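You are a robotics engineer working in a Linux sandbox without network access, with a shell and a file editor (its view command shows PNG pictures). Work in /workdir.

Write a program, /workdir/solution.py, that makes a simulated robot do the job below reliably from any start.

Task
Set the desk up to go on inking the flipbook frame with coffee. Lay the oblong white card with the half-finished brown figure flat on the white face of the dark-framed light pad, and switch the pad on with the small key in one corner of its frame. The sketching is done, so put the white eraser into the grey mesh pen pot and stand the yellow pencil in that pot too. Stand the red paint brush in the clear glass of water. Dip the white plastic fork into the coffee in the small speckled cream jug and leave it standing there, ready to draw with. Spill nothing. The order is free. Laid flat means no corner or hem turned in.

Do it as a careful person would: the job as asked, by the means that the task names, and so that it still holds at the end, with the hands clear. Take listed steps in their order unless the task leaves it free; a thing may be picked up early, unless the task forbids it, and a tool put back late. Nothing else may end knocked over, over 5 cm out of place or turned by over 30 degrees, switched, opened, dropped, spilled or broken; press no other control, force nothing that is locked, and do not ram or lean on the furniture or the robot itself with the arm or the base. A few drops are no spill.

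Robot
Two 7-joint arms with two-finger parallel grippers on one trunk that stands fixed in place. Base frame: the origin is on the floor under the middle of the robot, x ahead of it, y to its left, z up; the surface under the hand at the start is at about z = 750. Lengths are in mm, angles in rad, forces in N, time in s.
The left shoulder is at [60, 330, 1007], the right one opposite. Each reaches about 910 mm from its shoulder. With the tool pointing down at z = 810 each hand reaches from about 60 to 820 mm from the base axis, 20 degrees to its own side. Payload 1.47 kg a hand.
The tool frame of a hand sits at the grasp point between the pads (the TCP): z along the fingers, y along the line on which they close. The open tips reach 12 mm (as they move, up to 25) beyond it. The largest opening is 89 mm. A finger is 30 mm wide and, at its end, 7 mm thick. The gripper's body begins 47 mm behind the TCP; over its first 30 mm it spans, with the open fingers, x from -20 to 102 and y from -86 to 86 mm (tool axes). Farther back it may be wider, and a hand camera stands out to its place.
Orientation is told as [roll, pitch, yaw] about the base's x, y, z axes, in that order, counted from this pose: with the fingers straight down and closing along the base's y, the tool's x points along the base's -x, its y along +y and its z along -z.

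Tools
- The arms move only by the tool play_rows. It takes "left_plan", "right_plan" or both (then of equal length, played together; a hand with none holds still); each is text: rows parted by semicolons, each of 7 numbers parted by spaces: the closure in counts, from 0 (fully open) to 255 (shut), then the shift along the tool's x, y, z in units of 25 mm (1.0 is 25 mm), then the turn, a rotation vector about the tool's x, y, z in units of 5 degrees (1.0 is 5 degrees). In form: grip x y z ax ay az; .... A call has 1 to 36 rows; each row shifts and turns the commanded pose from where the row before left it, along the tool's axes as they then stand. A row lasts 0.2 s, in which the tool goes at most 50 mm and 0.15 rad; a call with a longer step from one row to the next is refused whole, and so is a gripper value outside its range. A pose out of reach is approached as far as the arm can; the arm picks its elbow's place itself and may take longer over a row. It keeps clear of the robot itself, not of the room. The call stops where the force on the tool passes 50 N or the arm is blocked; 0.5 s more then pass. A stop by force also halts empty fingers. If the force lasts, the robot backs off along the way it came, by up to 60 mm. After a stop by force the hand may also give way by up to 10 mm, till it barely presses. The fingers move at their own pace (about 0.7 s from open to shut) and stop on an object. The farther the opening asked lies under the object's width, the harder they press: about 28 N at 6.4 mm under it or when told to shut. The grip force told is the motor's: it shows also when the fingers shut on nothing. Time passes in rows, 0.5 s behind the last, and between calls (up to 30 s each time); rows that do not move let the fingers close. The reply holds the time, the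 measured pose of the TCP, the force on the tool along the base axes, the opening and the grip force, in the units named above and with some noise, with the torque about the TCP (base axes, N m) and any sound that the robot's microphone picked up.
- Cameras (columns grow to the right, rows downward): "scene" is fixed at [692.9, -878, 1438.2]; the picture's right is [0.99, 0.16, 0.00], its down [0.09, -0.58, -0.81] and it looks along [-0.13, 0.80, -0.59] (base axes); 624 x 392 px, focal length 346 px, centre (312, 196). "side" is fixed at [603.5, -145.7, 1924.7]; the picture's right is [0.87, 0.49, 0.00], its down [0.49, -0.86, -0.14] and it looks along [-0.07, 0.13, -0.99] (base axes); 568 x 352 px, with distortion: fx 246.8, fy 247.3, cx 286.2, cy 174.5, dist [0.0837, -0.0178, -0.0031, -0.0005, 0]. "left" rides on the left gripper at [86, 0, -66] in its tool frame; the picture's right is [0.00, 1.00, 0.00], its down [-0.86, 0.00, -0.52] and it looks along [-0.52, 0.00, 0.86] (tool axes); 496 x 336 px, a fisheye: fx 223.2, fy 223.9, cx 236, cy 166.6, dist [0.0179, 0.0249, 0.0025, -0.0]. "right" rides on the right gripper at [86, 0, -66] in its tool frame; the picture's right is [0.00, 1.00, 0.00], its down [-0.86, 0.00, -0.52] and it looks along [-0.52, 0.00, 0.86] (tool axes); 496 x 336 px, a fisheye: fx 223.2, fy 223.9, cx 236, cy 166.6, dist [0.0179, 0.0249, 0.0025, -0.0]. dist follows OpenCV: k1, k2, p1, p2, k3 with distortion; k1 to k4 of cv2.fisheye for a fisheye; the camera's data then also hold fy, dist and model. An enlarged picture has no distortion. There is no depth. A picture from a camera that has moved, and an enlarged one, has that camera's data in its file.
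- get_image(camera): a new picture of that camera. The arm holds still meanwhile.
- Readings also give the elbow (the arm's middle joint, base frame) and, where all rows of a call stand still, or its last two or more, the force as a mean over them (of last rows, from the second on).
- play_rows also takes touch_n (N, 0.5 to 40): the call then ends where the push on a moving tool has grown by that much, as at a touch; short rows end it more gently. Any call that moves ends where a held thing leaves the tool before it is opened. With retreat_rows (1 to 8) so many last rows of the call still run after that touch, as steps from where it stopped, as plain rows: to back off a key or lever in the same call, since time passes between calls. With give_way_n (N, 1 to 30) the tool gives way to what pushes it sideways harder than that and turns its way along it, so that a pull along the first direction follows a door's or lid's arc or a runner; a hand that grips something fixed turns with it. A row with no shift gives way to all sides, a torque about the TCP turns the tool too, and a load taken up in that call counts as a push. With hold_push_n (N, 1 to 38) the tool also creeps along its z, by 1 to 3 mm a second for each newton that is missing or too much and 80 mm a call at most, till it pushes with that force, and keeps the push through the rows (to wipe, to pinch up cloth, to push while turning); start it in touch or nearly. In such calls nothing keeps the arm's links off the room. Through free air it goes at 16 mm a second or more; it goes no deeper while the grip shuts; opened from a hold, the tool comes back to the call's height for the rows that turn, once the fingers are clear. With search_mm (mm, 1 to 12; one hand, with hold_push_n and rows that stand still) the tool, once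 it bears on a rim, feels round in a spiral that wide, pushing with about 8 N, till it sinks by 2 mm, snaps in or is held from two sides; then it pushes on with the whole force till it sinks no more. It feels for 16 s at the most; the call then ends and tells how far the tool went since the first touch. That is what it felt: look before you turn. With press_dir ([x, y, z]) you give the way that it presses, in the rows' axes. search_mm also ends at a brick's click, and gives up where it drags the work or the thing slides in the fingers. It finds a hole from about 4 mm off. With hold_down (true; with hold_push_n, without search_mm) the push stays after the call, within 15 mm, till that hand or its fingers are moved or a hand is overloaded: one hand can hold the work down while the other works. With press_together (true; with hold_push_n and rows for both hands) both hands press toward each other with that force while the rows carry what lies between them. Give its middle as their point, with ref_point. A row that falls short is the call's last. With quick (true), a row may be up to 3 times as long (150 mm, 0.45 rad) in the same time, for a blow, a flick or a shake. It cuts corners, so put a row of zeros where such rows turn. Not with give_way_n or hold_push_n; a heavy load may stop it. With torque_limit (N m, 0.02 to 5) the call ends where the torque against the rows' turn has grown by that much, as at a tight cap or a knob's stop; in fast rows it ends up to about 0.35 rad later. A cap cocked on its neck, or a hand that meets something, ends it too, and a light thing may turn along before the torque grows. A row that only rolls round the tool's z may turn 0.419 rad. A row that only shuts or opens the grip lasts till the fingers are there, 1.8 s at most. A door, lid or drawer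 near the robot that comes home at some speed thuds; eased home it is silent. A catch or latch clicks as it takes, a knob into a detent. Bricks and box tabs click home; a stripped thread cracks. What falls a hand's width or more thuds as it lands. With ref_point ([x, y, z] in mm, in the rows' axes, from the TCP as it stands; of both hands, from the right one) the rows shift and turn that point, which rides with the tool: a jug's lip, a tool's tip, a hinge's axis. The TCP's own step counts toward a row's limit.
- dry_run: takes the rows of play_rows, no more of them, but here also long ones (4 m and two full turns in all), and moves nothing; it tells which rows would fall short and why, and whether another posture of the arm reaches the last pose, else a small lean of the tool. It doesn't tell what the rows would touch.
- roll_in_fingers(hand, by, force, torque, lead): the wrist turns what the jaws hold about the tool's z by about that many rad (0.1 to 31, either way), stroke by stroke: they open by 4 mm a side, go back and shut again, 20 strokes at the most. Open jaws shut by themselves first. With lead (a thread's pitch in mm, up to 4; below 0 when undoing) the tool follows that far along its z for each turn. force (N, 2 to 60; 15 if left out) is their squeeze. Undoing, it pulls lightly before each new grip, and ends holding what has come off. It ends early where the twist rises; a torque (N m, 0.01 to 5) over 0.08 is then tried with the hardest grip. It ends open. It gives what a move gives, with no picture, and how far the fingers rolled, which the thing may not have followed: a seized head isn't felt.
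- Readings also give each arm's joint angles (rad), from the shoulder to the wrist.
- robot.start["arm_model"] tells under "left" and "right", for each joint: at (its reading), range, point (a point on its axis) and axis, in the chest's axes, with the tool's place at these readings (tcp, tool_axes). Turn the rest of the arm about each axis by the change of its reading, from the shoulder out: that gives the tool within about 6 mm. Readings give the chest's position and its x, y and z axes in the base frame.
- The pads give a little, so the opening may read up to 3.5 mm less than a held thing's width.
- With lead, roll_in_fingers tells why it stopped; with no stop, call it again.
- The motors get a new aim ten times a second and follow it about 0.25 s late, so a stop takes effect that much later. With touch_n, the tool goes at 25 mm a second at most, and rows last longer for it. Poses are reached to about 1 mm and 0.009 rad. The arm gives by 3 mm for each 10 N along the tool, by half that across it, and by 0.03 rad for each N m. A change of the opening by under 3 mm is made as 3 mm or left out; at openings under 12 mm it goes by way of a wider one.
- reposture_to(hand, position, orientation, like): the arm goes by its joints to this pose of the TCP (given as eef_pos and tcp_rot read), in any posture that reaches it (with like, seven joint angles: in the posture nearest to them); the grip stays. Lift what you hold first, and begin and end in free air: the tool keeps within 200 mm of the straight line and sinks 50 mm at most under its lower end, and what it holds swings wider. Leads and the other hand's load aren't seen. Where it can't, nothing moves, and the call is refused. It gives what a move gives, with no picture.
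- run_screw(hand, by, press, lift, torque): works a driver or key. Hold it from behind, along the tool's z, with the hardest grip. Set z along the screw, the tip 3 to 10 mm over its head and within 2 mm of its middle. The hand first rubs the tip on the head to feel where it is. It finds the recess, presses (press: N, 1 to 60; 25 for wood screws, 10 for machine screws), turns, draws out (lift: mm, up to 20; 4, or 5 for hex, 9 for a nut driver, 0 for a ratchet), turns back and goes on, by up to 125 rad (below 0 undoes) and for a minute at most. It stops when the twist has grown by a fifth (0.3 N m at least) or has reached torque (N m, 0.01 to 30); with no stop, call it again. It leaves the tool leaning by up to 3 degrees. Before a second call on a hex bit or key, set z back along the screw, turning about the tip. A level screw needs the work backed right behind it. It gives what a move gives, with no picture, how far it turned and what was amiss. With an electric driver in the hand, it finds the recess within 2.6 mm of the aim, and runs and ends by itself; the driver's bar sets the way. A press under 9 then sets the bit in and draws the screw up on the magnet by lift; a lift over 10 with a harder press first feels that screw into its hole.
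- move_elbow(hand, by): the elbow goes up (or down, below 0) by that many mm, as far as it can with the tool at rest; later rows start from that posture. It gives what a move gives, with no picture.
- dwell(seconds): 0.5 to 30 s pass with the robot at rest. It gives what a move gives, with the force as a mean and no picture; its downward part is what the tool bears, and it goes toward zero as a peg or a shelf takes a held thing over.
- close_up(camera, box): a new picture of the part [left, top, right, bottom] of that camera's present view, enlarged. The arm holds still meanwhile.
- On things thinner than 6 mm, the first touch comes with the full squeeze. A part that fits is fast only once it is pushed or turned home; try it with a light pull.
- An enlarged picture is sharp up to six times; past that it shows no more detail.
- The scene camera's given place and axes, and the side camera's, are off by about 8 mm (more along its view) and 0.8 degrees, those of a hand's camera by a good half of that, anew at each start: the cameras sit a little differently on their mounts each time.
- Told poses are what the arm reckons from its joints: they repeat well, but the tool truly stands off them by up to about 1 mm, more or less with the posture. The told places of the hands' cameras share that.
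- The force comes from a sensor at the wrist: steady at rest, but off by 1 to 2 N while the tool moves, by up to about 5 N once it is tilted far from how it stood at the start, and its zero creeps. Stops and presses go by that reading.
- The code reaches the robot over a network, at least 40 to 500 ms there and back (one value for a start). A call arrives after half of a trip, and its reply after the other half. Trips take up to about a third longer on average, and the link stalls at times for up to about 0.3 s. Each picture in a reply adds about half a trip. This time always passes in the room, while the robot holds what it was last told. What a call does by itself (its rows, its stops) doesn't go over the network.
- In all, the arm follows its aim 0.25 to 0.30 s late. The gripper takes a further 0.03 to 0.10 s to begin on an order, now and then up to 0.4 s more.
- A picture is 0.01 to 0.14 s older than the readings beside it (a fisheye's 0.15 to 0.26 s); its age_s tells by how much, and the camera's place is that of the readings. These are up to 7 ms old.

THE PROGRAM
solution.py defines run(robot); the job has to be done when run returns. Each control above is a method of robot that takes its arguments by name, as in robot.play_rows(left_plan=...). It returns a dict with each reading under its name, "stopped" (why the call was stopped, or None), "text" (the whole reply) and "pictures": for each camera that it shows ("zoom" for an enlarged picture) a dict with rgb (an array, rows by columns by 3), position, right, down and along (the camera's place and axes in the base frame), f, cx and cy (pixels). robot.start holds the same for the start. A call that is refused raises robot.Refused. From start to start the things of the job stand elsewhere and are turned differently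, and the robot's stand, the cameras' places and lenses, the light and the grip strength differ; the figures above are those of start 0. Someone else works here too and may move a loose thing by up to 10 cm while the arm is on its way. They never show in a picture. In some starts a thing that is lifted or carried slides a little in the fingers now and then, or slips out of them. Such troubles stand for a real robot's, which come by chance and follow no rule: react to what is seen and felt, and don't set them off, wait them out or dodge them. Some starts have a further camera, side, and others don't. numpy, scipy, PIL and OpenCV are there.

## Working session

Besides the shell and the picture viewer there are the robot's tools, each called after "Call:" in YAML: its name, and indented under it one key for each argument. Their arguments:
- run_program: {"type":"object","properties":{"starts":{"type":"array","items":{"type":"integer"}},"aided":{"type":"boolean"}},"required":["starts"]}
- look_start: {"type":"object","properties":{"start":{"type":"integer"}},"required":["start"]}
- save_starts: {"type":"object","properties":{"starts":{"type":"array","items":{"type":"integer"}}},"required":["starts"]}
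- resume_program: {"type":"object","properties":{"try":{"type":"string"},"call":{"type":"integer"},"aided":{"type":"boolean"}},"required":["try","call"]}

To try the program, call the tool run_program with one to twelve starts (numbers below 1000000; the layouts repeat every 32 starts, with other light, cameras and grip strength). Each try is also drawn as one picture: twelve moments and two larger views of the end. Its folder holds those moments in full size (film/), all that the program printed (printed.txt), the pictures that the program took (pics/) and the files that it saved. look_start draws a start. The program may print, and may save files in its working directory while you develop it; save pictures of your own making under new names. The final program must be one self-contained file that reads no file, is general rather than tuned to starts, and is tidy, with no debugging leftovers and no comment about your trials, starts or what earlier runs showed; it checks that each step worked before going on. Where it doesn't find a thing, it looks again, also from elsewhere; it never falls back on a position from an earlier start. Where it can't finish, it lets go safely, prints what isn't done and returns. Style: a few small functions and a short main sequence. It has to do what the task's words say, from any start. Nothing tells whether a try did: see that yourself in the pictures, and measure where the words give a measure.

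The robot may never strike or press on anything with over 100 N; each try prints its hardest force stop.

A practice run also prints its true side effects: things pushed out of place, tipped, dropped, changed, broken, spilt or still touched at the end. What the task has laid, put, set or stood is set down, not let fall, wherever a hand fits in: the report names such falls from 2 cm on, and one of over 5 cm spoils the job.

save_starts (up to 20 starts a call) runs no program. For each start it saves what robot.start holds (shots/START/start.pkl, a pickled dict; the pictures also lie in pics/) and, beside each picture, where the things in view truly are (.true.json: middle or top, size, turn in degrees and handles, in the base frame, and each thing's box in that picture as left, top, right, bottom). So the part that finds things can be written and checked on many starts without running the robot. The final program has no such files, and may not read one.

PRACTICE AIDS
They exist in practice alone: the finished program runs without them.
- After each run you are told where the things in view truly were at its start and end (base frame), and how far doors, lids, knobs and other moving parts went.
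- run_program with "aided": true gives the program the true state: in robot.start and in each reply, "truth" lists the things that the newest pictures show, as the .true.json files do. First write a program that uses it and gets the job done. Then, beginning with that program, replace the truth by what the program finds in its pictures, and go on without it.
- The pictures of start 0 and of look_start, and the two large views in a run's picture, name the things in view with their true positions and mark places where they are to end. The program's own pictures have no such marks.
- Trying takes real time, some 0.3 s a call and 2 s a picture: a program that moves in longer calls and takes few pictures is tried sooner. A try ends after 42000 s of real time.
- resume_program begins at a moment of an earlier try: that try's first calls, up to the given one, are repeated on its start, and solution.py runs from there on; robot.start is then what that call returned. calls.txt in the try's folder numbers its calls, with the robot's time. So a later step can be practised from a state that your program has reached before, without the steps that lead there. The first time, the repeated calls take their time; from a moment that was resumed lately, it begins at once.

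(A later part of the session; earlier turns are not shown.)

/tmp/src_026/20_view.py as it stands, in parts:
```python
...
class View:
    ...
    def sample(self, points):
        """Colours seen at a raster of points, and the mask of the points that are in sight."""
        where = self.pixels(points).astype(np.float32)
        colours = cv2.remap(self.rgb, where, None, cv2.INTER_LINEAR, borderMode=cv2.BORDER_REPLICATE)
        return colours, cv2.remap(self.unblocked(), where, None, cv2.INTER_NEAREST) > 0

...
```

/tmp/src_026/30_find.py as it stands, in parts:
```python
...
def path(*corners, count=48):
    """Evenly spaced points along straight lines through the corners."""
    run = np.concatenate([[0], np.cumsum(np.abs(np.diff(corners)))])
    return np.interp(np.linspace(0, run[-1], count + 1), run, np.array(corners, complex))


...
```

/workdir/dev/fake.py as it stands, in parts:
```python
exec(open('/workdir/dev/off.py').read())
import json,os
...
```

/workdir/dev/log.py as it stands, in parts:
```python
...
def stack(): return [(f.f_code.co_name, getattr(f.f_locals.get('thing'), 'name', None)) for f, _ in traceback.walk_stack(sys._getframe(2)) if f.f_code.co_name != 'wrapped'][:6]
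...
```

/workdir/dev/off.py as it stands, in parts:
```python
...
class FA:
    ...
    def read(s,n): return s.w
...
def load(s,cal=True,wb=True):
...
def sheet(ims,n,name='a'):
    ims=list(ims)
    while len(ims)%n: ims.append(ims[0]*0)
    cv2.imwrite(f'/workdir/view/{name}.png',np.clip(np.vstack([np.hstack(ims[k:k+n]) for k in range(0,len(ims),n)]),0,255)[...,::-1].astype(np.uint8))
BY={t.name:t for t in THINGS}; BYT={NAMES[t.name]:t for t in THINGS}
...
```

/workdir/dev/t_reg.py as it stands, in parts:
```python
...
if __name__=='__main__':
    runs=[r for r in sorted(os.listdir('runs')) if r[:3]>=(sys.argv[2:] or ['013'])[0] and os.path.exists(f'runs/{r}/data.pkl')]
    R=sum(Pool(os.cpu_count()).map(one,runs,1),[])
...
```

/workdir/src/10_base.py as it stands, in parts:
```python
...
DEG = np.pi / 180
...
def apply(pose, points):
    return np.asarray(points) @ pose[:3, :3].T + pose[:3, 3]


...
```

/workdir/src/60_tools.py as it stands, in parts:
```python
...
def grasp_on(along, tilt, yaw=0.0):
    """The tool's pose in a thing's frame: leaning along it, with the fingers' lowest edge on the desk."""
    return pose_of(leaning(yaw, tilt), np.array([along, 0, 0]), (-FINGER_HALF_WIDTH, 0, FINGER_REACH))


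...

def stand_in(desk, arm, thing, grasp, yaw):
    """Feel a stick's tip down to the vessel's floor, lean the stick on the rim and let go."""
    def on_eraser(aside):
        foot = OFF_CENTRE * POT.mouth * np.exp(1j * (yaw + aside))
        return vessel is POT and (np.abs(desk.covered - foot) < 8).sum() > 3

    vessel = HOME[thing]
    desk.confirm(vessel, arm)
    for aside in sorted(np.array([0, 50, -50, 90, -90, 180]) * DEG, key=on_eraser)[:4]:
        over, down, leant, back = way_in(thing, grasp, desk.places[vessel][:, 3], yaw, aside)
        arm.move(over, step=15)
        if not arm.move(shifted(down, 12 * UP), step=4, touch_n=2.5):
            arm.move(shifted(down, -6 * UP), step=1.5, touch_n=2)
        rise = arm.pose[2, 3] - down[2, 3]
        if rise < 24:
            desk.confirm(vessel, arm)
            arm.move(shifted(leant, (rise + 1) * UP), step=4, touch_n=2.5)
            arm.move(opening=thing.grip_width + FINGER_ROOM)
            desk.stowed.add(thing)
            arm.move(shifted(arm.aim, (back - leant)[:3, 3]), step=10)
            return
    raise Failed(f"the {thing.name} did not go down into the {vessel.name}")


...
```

View /workdir/view/a.png

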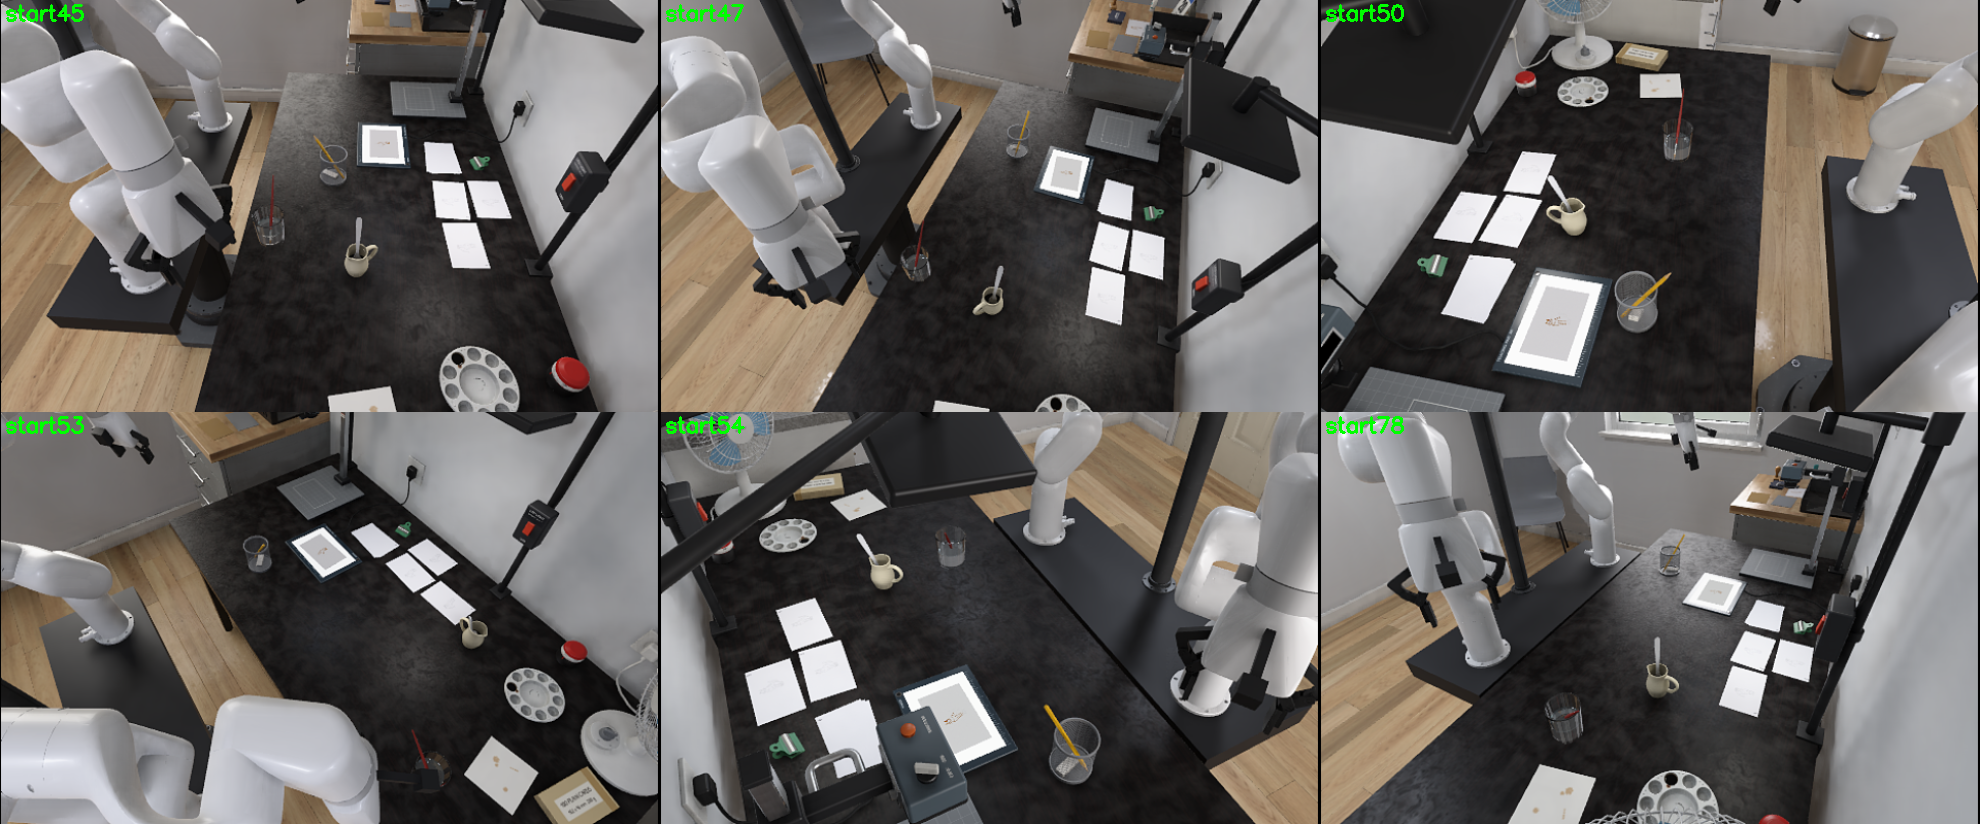

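```bash
cd /workdir && for r in runs/01[3-9]_* runs/02[5-7]_*; do if grep -qE "left the tool|not in the fingers" $r/notes.txt 2>/dev/null; then echo "== $r"; awk '/PLAN/{p=$0} /move (pick_up|carry_card)/{m=$0} /left the tool|not in the fingers/{print substr(p,1,85); print "   ", substr(m,index(m,"F [")), "|", substr($0,1,75)}' $r/notes.txt; fi; done; sed -n '/#21\]/,/#25\]/p' runs/027_start53/notes.txt | cut -c1-110
```

```text
== runs/013_start15
[115s #10] PLAN fork right 55.0 41.0 [ 1.2  0.9 -0.7  1.4  0.2  1.9  2.7]
     | [138s #12] play_rows STOPPED stopped in row 7 (right hand): the held thing 
[115s #10] PLAN fork right 55.0 41.0 [ 1.2  0.9 -0.7  1.4  0.2  1.9  2.7]
     | [138s #12] FAILED fork stopped in row 7 (right hand): the held thing left t
[169s #14] PLAN fork right 28.0 37.0 [ 0.4  1.  -0.1  0.9 -0.2  1.6  2.5]
     | [252s #22] FAILED brush the brush is not in the fingers
[169s #14] PLAN fork right 28.0 37.0 [ 0.4  1.  -0.1  0.9 -0.2  1.6  2.5]
     | [294s #25] FAILED brush the brush is not in the fingers
[169s #14] PLAN fork right 28.0 37.0 [ 0.4  1.  -0.1  0.9 -0.2  1.6  2.5]
     | [341s #28] FAILED brush the brush is not in the fingers
[169s #14] PLAN fork right 28.0 37.0 [ 0.4  1.  -0.1  0.9 -0.2  1.6  2.5]
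     | [388s #31] FAILED brush the brush is not in the fingers
[414s #33] PLAN pencil left 55.0 46.0 [ 1.3  0.8 -0.3  1.5 -0.7  1.2  2.2]
     | [438s #35] play_rows STOPPED stopped in row 7 (left hand): the held thing l
[414s #33] PLAN pencil left 55.0 46.0 [ 1.3  0.8 -0.3  1.5 -0.7  1.2  2.2]
     | [438s #35] FAILED pencil stopped in row 7 (left hand): the held thing left 
== runs/013_start7
[40s #4] PLAN eraser left 50.0 2.0 [ 0.5  1.  -0.1  1.1  1.   1.3 -2. ]
     | [69s #7] play_rows STOPPED stopped in row 25 (left hand): the held thing le
[40s #4] PLAN eraser left 50.0 2.0 [ 0.5  1.  -0.1  1.1  1.   1.3 -2. ]
     | [69s #7] FAILED eraser stopped in row 25 (left hand): the held thing left t
[114s #14] PLAN fork right 28.0 -114.0 [ 0.2  0.2 -0.2  2.5  0.1 -0.   0. ]
     | [129s #15] play_rows STOPPED stopped in row 21 (right hand): the held thing
[114s #14] PLAN fork right 28.0 -114.0 [ 0.2  0.2 -0.2  2.5  0.1 -0.   0. ]
     | [129s #15] FAILED fork stopped in row 21 (right hand): the held thing left 
== runs/014_start15
[445s c222 #37] PLAN ('carry_home', 'pencil') left tilt 42.0 pen 1.12 [ 0.4  0.9 -0.1
    F [-0.3 -0.2  3. ] w 8.0 | [465s c234 #38] FAILED move stopped in row 18 (left hand): the held thing l
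== runs/017_start13
[195s c111 #21] PLAN ('carry_home', 'brush') right tilt 28.0 pen 1.97 [ 0.1  0.5 -0.2
    F [ 0.1 -0.2  0.8] w 0.0 | [206s c123 #22] FAILED stow the brush is not in the fingers
== runs/017_start18
[192s c107 #19] PLAN ('bring_within_reach', 'fork') right tilt 5.0 pen 0.29 [ 0.1  0.
    F [0.4 0.  8.3] w 12.4 | [206s c121 #20] FAILED move stopped in row 4 (right hand): the held thing l
== runs/025_start42
[329s c188 #33] PLAN ('carry_home', 'pencil') right tilt 42.0 pen 1.25 [ 1.3  0.7 -0.
    F [-0.6  0.2  2.7] w 8.0 | [346s c201 #34] FAILED move stopped in row 14 (right hand): the held thing 
[366s c213 #37] PLAN ('carry_home', 'pencil') left tilt 55.0 pen 0.41 [ 1.1  1.  -0.3
    F [-1.9  0.1  4.9] w 8.0 | [384s c227 #38] FAILED move stopped in row 9 (left hand): the held thing le
== runs/026_start22
[245s c145 #27] PLAN ('carry_home', 'pencil') left tilt 55.0 pen 1.17 [ 2.  -0.8 -1.7
    F [-0.5  0.4  3.5] w 8.0 | [260s c159 #28] FAILED move stopped in row 7 (left hand): the held thing le
== runs/026_start23
[119s c63 #16] PLAN ('carry_home', 'eraser') left tilt 50.0 pen 1.31 [ 1.3  1.  -0.5 
    F [0.2 0.3 3.8] w 18.9 | [136s c77 #17] FAILED move stopped in row 17 (left hand): the held thing le
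== runs/027_start45
[268s c152 #29] PLAN ('carry_home', 'pencil') right tilt 42.0 pen 1.61 [ 1.2  0.9 -0.
    F [0.4 0.3 1.1] w 8.1 | [285s c165 #30] FAILED move stopped in row 19 (right hand): the held thing 
== runs/027_start50
[132s c68 #16] PLAN ('carry_home', 'eraser') right tilt 60.0 pen 0.75 [ 1.   0.4 -0.2
    F [1.3 2.5 6.5] w 18.4 | [155s c84 #18] FAILED move stopped in row 24 (right hand): the held thing l
== runs/027_start53
[172s c97 #21] PLAN ('carry_home', 'fork') right tilt 42.0 pen 3.67 [-1.9  0.6  1.5  
    F [ 0.5 -1.   1.7] w 0.0 | [184s c110 #22] FAILED stow the fork is not in the fingers
== runs/027_start54
[188s c105 #21] PLAN ('carry_home', 'fork') right tilt 14.0 pen 3.25 [ 0.8  1.  -0.6 
    F [0.3 0.1 2.8] w 12.9 | [202s c119 #22] FAILED move stopped in row 6 (right hand): the held thing l
[433s c277 #43] PLAN ('carry_home', 'brush') right tilt 28.0 pen 1.92 [ 0.9  0.5 -1.1
    F [-0.1 -0.1  0.2] w 5.3 | [446s c289 #44] FAILED move stopped in row 7 (right hand): the held thing l
== runs/027_start78
[341s c179 #33] PLAN ('carry_home', 'pencil') left tilt 55.0 pen 0.54 [-0.1  0.6  0.3
    F [0.4 0.2 4.3] w 8.0 | [367s c197 #35] FAILED move stopped in row 5 (left hand): the held thing le
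[164s c93 #21] find fork locate 0.96 [ 476.2 -290.8   67.6] 
[172s c97 #21] PLAN ('carry_home', 'fork') right tilt 42.0 pen 3.67 [-1.9  0.6  1.5  2.6  0.2  0.5 -1.7]
[173s c99 #22] find fork confirm 0.94 [ 477.  -290.    67.9] 
[176s c101 #22]   move touch_down  [-0.6  0.5 -0.2] F [0.  0.1 0.2] w 32.8
[183s c109 #22]   settle -1.39
[184s c110 #22]   move pick_up  [-0.1  0.1 -0.3] F [ 0.5 -1.   1.7] w 0.0
[184s c110 #22] FAILED stow the fork is not in the fingers
[190s c111 #22]   move let_go  [ 0.5  0.9 -0.5] F [-0.2 -0.3 -0.3] w 0.0
[196s c115 #23] find jug locate 0.7 [ 932.4 -341.6   88.2] 
[196s c115 #23] is_home fork False
[200s c118 #24] find fork locate 0.95 [ 433.  -262.6   69.5] 
[206s c122 #25] find fork locate 0.95 [ 431.8 -262.8   69.4] 
```

```bash
cd /workdir && cat > dev/t_tip.py <<'EOF'
exec(open('/workdir/dev/off.py').read())
import os,re
out={}
for r in sorted(os.listdir('runs')):
    if r[:3]<'014' or not os.path.exists(f'runs/{r}/data.pkl'): continue
    D,A=load(r); plans=[(int(m[0]),m[1],float(m[2])) for m in re.findall(r"#(\d+)\] PLAN \('carry_home', '(\w+)'\) \w+ tilt ([\d.]+)",open(f'runs/{r}/notes.txt').read())]
    for i0,name,tilt in plans:
        i=i0+2
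        if name=='eraser' or i>=len(D) or D[i]['tag'][1][0]!='stand_in': continue
        th=BY[name]; v=D[i]['view']; g=grasp_on(th.grip_at,tilt*DEG); P=D[i]['pose']@np.linalg.inv(g)
        z,y=np.meshgrid(np.arange(-45,45,.5),np.arange(-16,16,.5),indexing='ij')
        col,_=v.sample(apply(P,np.stack([0*z+th.length/2,y,z+th.height/2],-1)))
        out.setdefault(name,[]).append((r,tilt,col))
rows=[]
for name,L in out.items():
    ims=[]
    for r,tilt,c in sorted(L,key=lambda x:x[1])[-31:]:
        c=c.copy(); c[90,::4]=(0,255,0); cv2.putText(c,f'{r[1:3]}/{r.split("start")[1]}',(0,10),0,.35,(0,255,0)); cv2.putText(c,f'{tilt:.0f}',(0,22),0,.35,(0,255,0)); ims.append(c)
    rows+=ims+[ims[0]*0]*(31-len(ims))
sheet(rows,31)
EOF
python dev/t_tip.py
```

```text
Traceback (most recent call last):
  File "/workdir/dev/t_tip.py", line 6, in <module>
    D,A=load(r); plans=[(int(m[0]),m[1],float(m[2])) for m in re.findall(r"#(\d+)\] PLAN \('carry_home', '(\w+)'\) \w+ tilt ([\d.]+)",open(f'runs/{r}/notes.txt').read())]
                                                                                                                                      ~~~~^^^^^^^^^^^^^^^^^^^^^^^
FileNotFoundError: [Errno 2] No such file or directory: 'runs/018_start18/notes.txt'
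```

View /workdir/view/a.png

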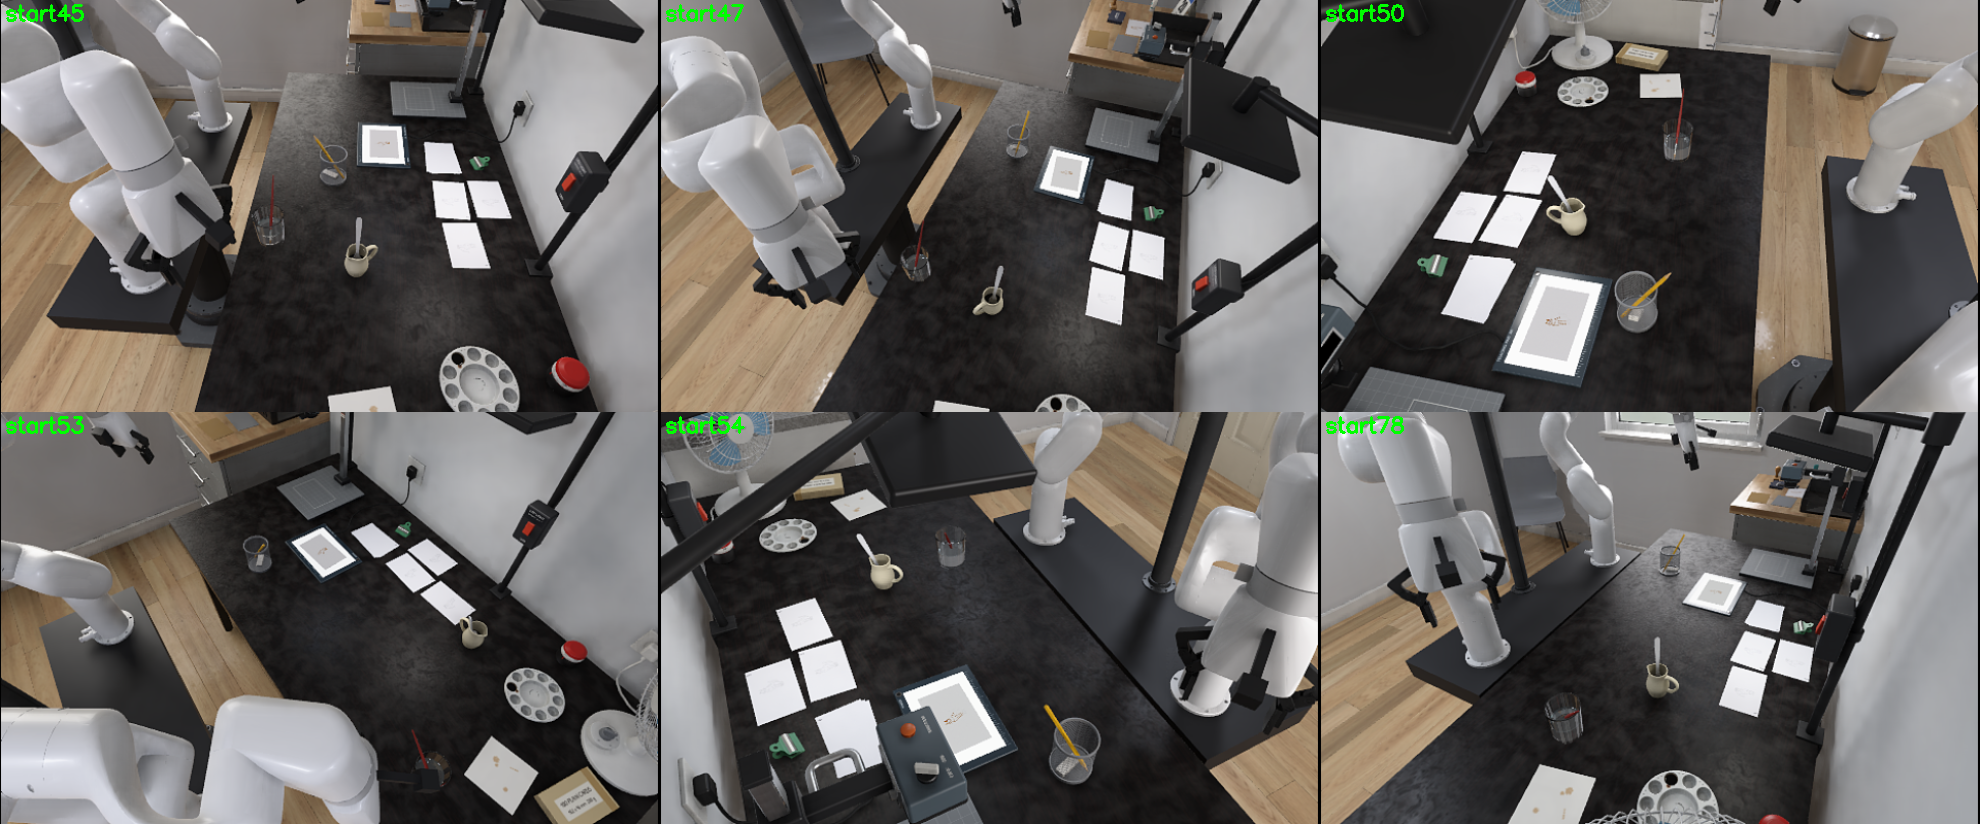

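```bash
cd /workdir && ls && wc -l src/*.py && cat dev/build.sh && cat dev/ed.py
```

```text
data
dev
old
pics
runs
shots
solution.py
src
start0
view
  240 src/10_base.py
   50 src/15_things.py
  137 src/20_view.py
  178 src/30_find.py
  197 src/40_arm.py
  183 src/50_desk.py
  264 src/60_tools.py
  179 src/70_card.py
   41 src/90_main.py
 1469 total
#!/bin/bash
cd /workdir
case $1 in
 log) cat src/*.py dev/log.py > solution.py;;
 final) cat src/*.py > solution.py;;
esac
python -c "import solution" && wc -l solution.py; rm -rf __pycache__
def edit(p,*pairs):
    p='/workdir/'+p; s=open(p).read()
    for a,b in pairs:
        assert s.count(a)==1,(p,a,s.count(a)); s=s.replace(a,b)
    open(p,'w').write(s)
def between(p,a,b,new):
    p='/workdir/'+p; s=open(p).read(); i=s.index(a); j=s.index(b,i) if b else len(s); open(p,'w').write(s[:i]+new+s[j:])
```

```bash
cd /workdir && cat src/10_base.py src/15_things.py src/20_view.py
```

```text
"""Set the desk up for inking: card on the lit pad, tools into their pots.

Lengths are in mm and angles in rad; poses are 4 x 4 matrices in the base frame.
"""
from contextlib import suppress
from dataclasses import dataclass
from functools import cached_property, lru_cache
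from itertools import dropwhile, product

import cv2
import numpy as np
from scipy import ndimage
from scipy.optimize import least_squares
from scipy.sparse.csgraph import dijkstra
from scipy.spatial import KDTree
from scipy.spatial.distance import cdist
from scipy.spatial.transform import Rotation

DEG = np.pi / 180
UP = np.array([0.0, 0.0, 1.0])
DESK_Z = 750.0


class Failed(Exception):
    """A step did not work out; it may be tried again after a new look."""


class NotFound(Failed):
    """A thing was looked for all over the desk, in vain."""


# ---------------------------------------------------------------- geometry

def heading(yaw):
    return np.array([np.cos(yaw), np.sin(yaw), 0.0])


def bearing(vector):
    return np.arctan2(vector[1], vector[0])


def wrap(angle):
    return (angle + np.pi) % (2 * np.pi) - np.pi


def on_desk(xy, height=0.0):
    return np.array([xy[0], xy[1], DESK_Z + height])


def turn(axis, angle):
    """Rotation matrices about the coordinate axis 0, 1 or 2."""
    angle = np.asarray(angle, float)
    j, k = (axis + 1) % 3, (axis + 2) % 3
    matrix = np.zeros(angle.shape + (3, 3))
    matrix[..., axis, axis] = 1
    matrix[..., j, j] = matrix[..., k, k] = np.cos(angle)
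    matrix[..., k, j], matrix[..., j, k] = np.sin(angle), -np.sin(angle)
    return matrix


def axes_from(z, x):
    """Right-handed axes with the given z, and x as near to the given one as may be."""
    z = z / np.linalg.norm(z)
    y = np.cross(z, x)
    y /= np.linalg.norm(y)
    return np.stack([np.cross(y, z), y, z], axis=1)


def leaning(yaw, tilt):
    """Tool axes with the fingers tilted from straight down toward a heading, x on that side."""
    ahead = heading(yaw)
    return axes_from(ahead * np.sin(tilt) - UP * np.cos(tilt), ahead * np.cos(tilt) + UP * np.sin(tilt))


def edgewise(yaw, tilt, flip):
    """Tool axes leaning toward a heading with one finger above the other."""
    return leaning(yaw, tilt) @ turn(2, flip * np.pi / 2)


def pose_of(axes, place, point=(0, 0, 0)):
    """The pose with these axes that has its own `point` at `place`."""
    pose = np.eye(4)
    pose[:3, :3] = axes
    pose[:3, 3] = place - axes @ point
    return pose


def flat_pose(place, yaw):
    return pose_of(turn(2, yaw), on_desk(place))


def shifted(pose, shift):
    return pose_of(pose[:3, :3], pose[:3, 3] + shift)


def spun(pose, angle):
    return pose_of(pose[:3, :3] @ turn(2, angle), pose[:3, 3])


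def apply(pose, points):
    return np.asarray(points) @ pose[:3, :3].T + pose[:3, 3]


def steps_between(start, end, step, angle_step=0.12):
    """Evenly spaced poses that lead from start (left out) to end."""
    shift = end[:3, 3] - start[:3, 3]
    spin = Rotation.from_matrix(start[:3, :3].T @ end[:3, :3]).as_rotvec()
    count = int(max(np.linalg.norm(shift) / step, np.linalg.norm(spin) / angle_step)) + 1
    return [pose_of(start[:3, :3] @ Rotation.from_rotvec(spin * s).as_matrix(), start[:3, 3] + shift * s)
            for s in np.arange(1, count + 1) / count]


def filled_in(way, step, angle_step=0.12):
    return list(way[:1]) + [pose for a, b in zip(way, way[1:]) for pose in steps_between(a, b, step, angle_step)]


# ---------------------------------------------------------------- arm model

SHOULDER = {"left": np.array([60.0, 330.0, 1007.0]), "right": np.array([60.0, -330.0, 1007.0])}
JOINT_SIGN = {"left": np.array([-1, 1, -1, 1, -1, 1, -1]), "right": np.ones(7)}
JOINT_LOW = np.array([-3.054, -2.024, -3.054, -0.052, -3.054, -1.658, -3.054])
JOINT_HIGH = np.array([3.054, 2.059, 3.054, 3.159, 3.054, 3.106, 3.054])
UPPER_ARM = np.array([52.5, 0.0, 293.0])
FOREARM = np.array([-77.5, 0.0, 342.5])
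WRIST_TO_TCP = np.array([-76.0, 0.0, 246.8])
ELBOW_STRAIGHT = 0.39984
FULL_OPENING = 89.0
FINGER_REACH = 25.0
FINGER_HALF_WIDTH = 15.0
SPREAD_OPENING, SPREAD_REACH = 61.0, 21.5
CAMERA_IN_TOOL = pose_of(axes_from(np.array([-0.517, 0, 0.856]), [0, 1, 0]), np.array([86.0, 0, -66.0]))
STAND_FRONT, STAND_SIDE = 170.0, 460.0
ROBOT_POSTS = ((60, 330, 70, 0, 1070), (60, -330, 70, 0, 1070), (-100, 0, 45, 0, 2000))  # x, y, radius, foot, top
HEADROOM = ([300, 320, 530, 560], [1520, 1330, 1330, 1220])  # the height under the lamps, by depth into the desk


def outward(point):
    """The level direction from the nearer shoulder to a point."""
    return heading(bearing(point - SHOULDER["left" if point[1] > 0 else "right"]))


def forward(side, joints):
    """Elbow, start of the forearm's tube, wrist, TCP and tool axes for an array of postures."""
    q = np.moveaxis(joints * JOINT_SIGN[side], -1, 0)
    upper = turn(2, q[0]) @ turn(1, q[1]) @ turn(2, q[2])
    fore = upper @ turn(1, q[3])
    hand = fore @ turn(2, q[4]) @ turn(1, q[5])
    elbow = SHOULDER[side] + upper @ UPPER_ARM
    wrist = elbow + fore @ FOREARM
    return elbow, wrist - 290 * fore[..., 2], wrist, wrist + hand @ WRIST_TO_TCP, hand @ turn(2, q[6] + np.pi)


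def inverse(side, pose):
    """The postures that reach a pose, solved in closed form for a sweep of the last joint."""
    q7 = np.linspace(-2.95, 2.95, 200)
    hand = pose[:3, :3] @ turn(2, -q7 - np.pi)
    span = pose[:3, 3] - hand @ WRIST_TO_TCP - SHOULDER[side]
    a, b = np.linalg.norm(UPPER_ARM), np.linalg.norm(FOREARM)
    if np.linalg.norm(span, axis=1).min() > a + b:
        return np.zeros((0, 7))
    found = []
    with np.errstate(invalid="ignore"):
        q4 = ELBOW_STRAIGHT + np.arccos(((span ** 2).sum(1) - a * a - b * b) / (2 * a * b))
        along_fore = (turn(1, -q4) @ UPPER_ARM + FOREARM)[:, 2]
        x, y, z = np.einsum("nji,nj->in", hand, span)
        for wrist_flip, flip in product((1, -1), repeat=2):
            q6 = wrist_flip * np.arccos(along_fore / np.hypot(x, z)) - np.arctan2(x, z)
            q5 = np.pi - np.arctan2(y, x * np.cos(q6) + z * np.sin(q6))
            upper = hand @ turn(1, -q6) @ turn(2, -q5) @ turn(1, -q4)
            q1 = np.arctan2(flip * upper[:, 1, 2], flip * upper[:, 0, 2])
            q3 = np.arctan2(flip * upper[:, 2, 1], -flip * upper[:, 2, 0])
            found.append(np.stack([q1, flip * np.arccos(upper[:, 2, 2]), q3, q4, wrap(q5), wrap(q6), q7], 1))
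    joints = np.concatenate(found) * JOINT_SIGN[side]
    inside = ((joints > JOINT_LOW + 0.1) & (joints < JOINT_HIGH - 0.1)).all(1)
    return joints[inside & (joints[:, 3] > ELBOW_STRAIGHT + 0.3)]


def strain(side, joints):
    """How awkward postures are: near a joint's end, stretched out, twisted, or low at elbow or wrist."""
    margin = np.minimum(joints - JOINT_LOW, JOINT_HIGH - joints)
    elbow, _, wrist = (point - SHOULDER[side] for point in forward(side, joints)[:3])
    sideways = np.cross(UP, wrist)
    swivel = np.arctan2((elbow * sideways).sum(1) * np.linalg.norm(wrist, axis=1),
                        (elbow * np.cross(wrist, sideways)).sum(1))
    return (3 * np.maximum(0.35 - margin, 0).sum(1) + 3 * np.maximum(ELBOW_STRAIGHT + 0.6 - joints[:, 3], 0)
            + swivel ** 2 + np.maximum(np.abs(joints[:, 2]) - 1.5, 0) + np.maximum(-50 - wrist[:, 2], 0) / 50)


def hand_balls(opening):
    """Balls (x, y, z, radius) in the tool frame that cover the hand, but for its fingertips."""
    finger, link = opening / 2 + 5, 40 + 0.42 * opening
    pairs = [(0, finger, 0, 14), (0, finger, -22, 14), (0, link, -48, 13), (0, 26, -75, 30), (0, 20, -120, 38)]
    single = [(-36, 0, -78, 18), (-36, 0, -105, 18), (88, 0, -70, 24), (58, 0, -98, 16),
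              (0, 0, -160, 48), (0, 0, -205, 48), (0, 0, -247, 52)]
    return np.array(pairs + [(x, -y, z, r) for x, y, z, r in pairs] + single, float)


def arm_balls(side, joints, tool_balls):
    """Centres (posture, ball, xyz) and radii of balls that cover the arm and the given tool balls."""
    elbow, tube, wrist, tcp, axes = forward(side, joints)
    links = [(elbow + SHOULDER[side]) / 2, elbow] + [tube + s * (wrist - tube) for s in np.linspace(0, 1, 5)]
    tool = tcp[:, None] + tool_balls[:, :3] @ axes.transpose(0, 2, 1)
    return (np.concatenate([np.stack(links, 1), tool], 1),
            np.concatenate([[75, 80, 62, 62, 70, 82, 88], tool_balls[:, 3]]))


def gap_to_posts(points, posts):
    x, y, z = np.moveaxis(points, -1, 0)
    gap = np.inf
    for post_x, post_y, radius, foot, top in posts:
        beside, above = np.hypot(x - post_x, y - post_y) - radius, np.maximum(z - top, foot - z)
        gap = np.minimum(gap, np.hypot(np.maximum(beside, 0), np.maximum(above, 0))
                         + np.minimum(np.maximum(beside, above), 0))
    return gap


def clearance(side, joints, tool_balls, edge, posts, other=None):
    """The least gap, for each posture, to the desk, the lamps, upright posts and the other arm."""
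    centres, radii = arm_balls(side, joints, tool_balls)
    x, _, z = np.moveaxis(centres, -1, 0)
    gap = np.minimum(z - DESK_Z + 12, np.interp(x + radii - edge, *HEADROOM) - z + 20)
    gap = np.minimum(gap, gap_to_posts(centres, ROBOT_POSTS + posts))
    gap[:, 0] = np.inf  # the upper arm joins its own post
    if other:
        others, sizes = arm_balls(other.side, other.joints[None], hand_balls(FULL_OPENING))
        apart = cdist(centres.reshape(-1, 3), others[0]) - sizes
        gap = np.minimum(gap, apart.min(1).reshape(gap.shape))
    return (gap - radii).min(1)


@lru_cache(maxsize=4000)
def free_postures(side, pose_numbers, opening, edge, posts):
    """The postures that reach a pose and touch nothing, and what each costs."""
    joints = inverse(side, np.reshape(pose_numbers, (4, 4)))
    cost = strain(side, joints)
    joints, cost = joints[cost < 4], cost[cost < 4]
    room = clearance(side, joints, hand_balls(opening), edge, posts)
    return joints[room > 5], (cost + np.maximum(22 - room, 0) / 10)[room > 5]


# ---------------------------------------------------------------- the things of the job

@dataclass(frozen=True)
class Thing:
    """A thing's own frame lies on the desk under its middle, with x toward its tip."""
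    name: str
    length: float
    width: float
    height: float
    grip_at: float = 0.0  # along x
    grip_width: float = 0.0
    either_end: bool = False
    mouth: float = 0.0  # a vessel's inner radius
    floor: float = 0.0

    @cached_property
    def outline(self):
        square = np.array([(x, y, 0) for x, y in product(np.linspace(-1, 1, 9), repeat=2) if 1 in (abs(x), abs(y))])
        if self.mouth:
            return square / np.linalg.norm(square, axis=1, keepdims=True) * self.width / 2
        return square * [self.length / 2, self.width / 2, 0]

    def shift_between(self, first, second):
        points = np.zeros((1, 3)) if self.mouth else self.outline
        return np.linalg.norm(apply(first, points) - apply(second, points), axis=1).max()

    def distance_to(self, points):
        """How far points, given in the thing's frame, lie outside its footprint."""
        if self.mouth:
            return np.hypot(points[..., 0], points[..., 1]) - self.length / 2
        beyond = np.abs(points[..., :2]) - [self.length / 2, self.width / 2]
        return np.linalg.norm(np.maximum(beyond, 0), axis=-1) + np.minimum(beyond.max(-1), 0)


ERASER = Thing("eraser", 50, 20, 11, grip_at=-14, grip_width=20, either_end=True)
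PENCIL = Thing("pencil", 175, 7.5, 7, grip_at=-54, grip_width=7.5, either_end=True)
BRUSH = Thing("brush", 185, 7, 7, grip_at=-44, grip_width=6.5)
FORK = Thing("fork", 152, 22, 12, grip_at=-48, grip_width=11)
POT = Thing("pen pot", 80, 80, 98, mouth=37, floor=4)
GLASS = Thing("glass", 79, 79, 92, mouth=36, floor=12)
JUG = Thing("jug", 120, 60, 80, mouth=22, floor=6)
CARD = Thing("card", 152, 96, 0.4, either_end=True)
PAD = Thing("light pad", 236, 170, 9, either_end=True)
FACE = Thing("face of the pad", 200, 136, 9)
VESSELS = (POT, GLASS, JUG)
THINGS = (PAD, CARD, *VESSELS, ERASER, PENCIL, FORK, BRUSH)
HOME = {ERASER: POT, PENCIL: POT, FORK: JUG, BRUSH: GLASS}
KEY_ON_PAD = np.array([102.0, 78.0, 10.0])


# ---------------------------------------------------------------- pictures

WORKSPACE = (120, -850), (1100, 640)


class Grid:
    """A raster over the desk: x grows along each row, y from row to row."""

    def __init__(self, low, high, cell):
        self.low, self.cell = np.array(low[:2], float), cell
        self.x, self.y = np.meshgrid(np.arange(low[0], high[0], cell), np.arange(low[1], high[1], cell))

    @classmethod
    def around(cls, centre, reach, cell):
        return cls(centre[:2] - reach, centre[:2] + reach, cell)

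    def distance(self, pose):
        return np.hypot(self.x - pose[0, 3], self.y - pose[1, 3])

    def points(self, height):
        return np.stack([self.x, self.y, np.full(self.x.shape, DESK_Z + height)], -1)


class View:
    """A picture from a hand camera, with the camera's pose and colour cast corrected."""

    def __init__(self, picture, arm):
        self.picture, self.arm, self.opening = picture, arm, float(arm.read("grip_width"))
        axes = np.stack([picture[name] for name in ("right", "down", "along")], 1)
        self.told_pose = pose_of(axes, np.array(picture["position"]))

    @property
    def rgb(self):
        return np.minimum(self.picture["rgb"] * self.arm.camera_gain, 255).astype(np.float32)

    @property
    def pose(self):
        return self.told_pose @ self.arm.camera_error

    def pixels(self, points):
        """Pixel places of points in the base frame; those outside the lens's field lie off the picture."""
        lens = self.picture
        local = apply(np.linalg.inv(self.pose), points)
        off_axis = np.linalg.norm(local[..., :2], axis=-1) + 1e-9
        angle = np.arctan2(off_axis, local[..., 2])
        if lens.get("model") == "fisheye":
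            radius = angle * np.polyval([*lens["dist"][::-1], 1], angle ** 2)
        else:
            radius = np.tan(angle)
        radius = np.where(angle < 1.1, radius, 3.0)
        focal = np.array([lens["f"], lens.get("fy", lens["f"])])
        return local[..., :2] * (radius / off_axis)[..., None] * focal + [lens["cx"], lens["cy"]]

    def unblocked(self):
        """Mask of the pixels that the camera's own hand leaves free."""
        mask = np.ones(self.rgb.shape[:2], np.uint8)
        tool, half = self.told_pose @ np.linalg.inv(CAMERA_IN_TOOL), self.opening / 2
        reach = FINGER_REACH - 13 * (self.opening / FULL_OPENING) ** 3
        boxes = [((-18, 18), (half - 2, half + 13), (-35, reach + 3)),
                 ((-18, 18), (half - 10, half + 26), (-50, reach - 38)),
                 ((-18, 18), (half, half + 50), (-55, -38)), ((0, 27), (0, 62), (-55, -44))]
        for box, side in product(boxes, (1, -1)):
            corners = np.array(list(product(*(np.linspace(*span, 6) for span in box)))) * [1, side, 1]
            cv2.fillConvexPoly(mask, cv2.convexHull(self.pixels(apply(tool, corners)).astype(np.int32)), 0)
        return mask

    def sample(self, points):
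        """Colours seen at a raster of points, and the mask of the points that are in sight."""
        where = self.pixels(points).astype(np.float32)
        colours = cv2.remap(self.rgb, where, None, cv2.INTER_LINEAR, borderMode=cv2.BORDER_REPLICATE)
        return colours, cv2.remap(self.unblocked(), where, None, cv2.INTER_NEAREST) > 0

    def overlooks(self, points):
        """Whether most of some points are in sight, from well above."""
        ray = self.pose[:3, 3] - points.mean(0)
        return self.sample(points[None])[1].mean() > 0.7 and ray[2] > 0.55 * np.linalg.norm(ray)


def white_balance(views):
    """Gains for red, green and blue with which one camera's views show the paper on the desk white."""
    points = Grid(*WORKSPACE, 4.0).points(0)
    colours = np.concatenate([colours[seen] for colours, seen in (view.sample(points) for view in views)])
    weakest, strongest = colours.min(1), colours.max(1)
    paper = colours[(weakest > 120) & (strongest < 250) & (weakest > 0.78 * strongest)]
    gain = views[0].arm.camera_gain / np.median(paper / paper.mean(1, keepdims=True), axis=0)
    return gain / gain.min()


def matched_corners(first, second, grid):
    """Pairs of places on the desk's plane: the same corner as two views see it."""
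    images, usable = [], True
    for view in (first, second):
        colours, seen = view.sample(grid.points(0))
        grey = colours.mean(2)
        dark, bright = np.percentile(grey[seen], [25, 97])
        images.append((255 * np.clip((grey - dark) / (0.8 * (bright - dark)), 0, 1)).astype(np.uint8))
        near = np.linalg.norm(grid.points(0) - view.pose[:3, 3], axis=2) < 680
        usable = usable & near & ndimage.minimum_filter(seen, 25)
    here = cv2.goodFeaturesToTrack(images[0], 60, 0.1, 12, mask=usable.astype(np.uint8), blockSize=7)
    if here is None:
        return []
    there, found, misfit = cv2.calcOpticalFlowPyrLK(*images, here, None, winSize=(21, 21), maxLevel=2)
    good = (found[:, 0] > 0) & (misfit[:, 0] < 14)
    return [[on_desk(grid.low + grid.cell * cell) for cell in pair] for pair in np.hstack([here, there])[good]]


def mount_error(views):
    """How a hand camera sits off its told pose: the offset that makes its views of the desk agree."""
    poses, rays, grid = [], [], Grid(*WORKSPACE, 1.5)
    for first, second in product(views, repeat=2):
        if first is not second:
            for pair in matched_corners(first, second, grid):
                poses.append([first.told_pose, second.told_pose])
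                rays.append([apply(np.linalg.inv(view.pose), place) for view, place in zip((first, second), pair)])
    if len(rays) < 30:
        return views[0].arm.camera_error
    poses, rays = np.array(poses), np.array(rays)

    def offset(values):
        return pose_of(Rotation.from_rotvec(values[3:] * 0.3 * DEG).as_matrix(), values[:3] * 3)

    def misfit(values, on_plane):
        cameras = poses @ offset(values)
        slope = np.einsum("pvij,pvj->pvi", cameras[..., :3, :3], rays)
        slope = slope[..., :2] / slope[..., 2:]
        hits = cameras[..., :2, 3] + slope * (DESK_Z - cameras[..., 2:3, 3])
        apart, parallax = hits[:, 0] - hits[:, 1], slope[:, 0] - slope[:, 1]
        parallax /= np.linalg.norm(parallax, axis=1, keepdims=True)
        across = apart[:, 0] * parallax[:, 1] - apart[:, 1] * parallax[:, 0]
        return np.concatenate([across, on_plane * (apart * parallax).sum(1), np.tile(values / 5, 25)])

    values = np.zeros(6)
    for on_plane, scale in ((0.2, 3.0), (1.0, 0.7)):
        values = least_squares(misfit, values, args=(on_plane,), loss="cauchy", f_scale=scale).x
    return offset(values)
```

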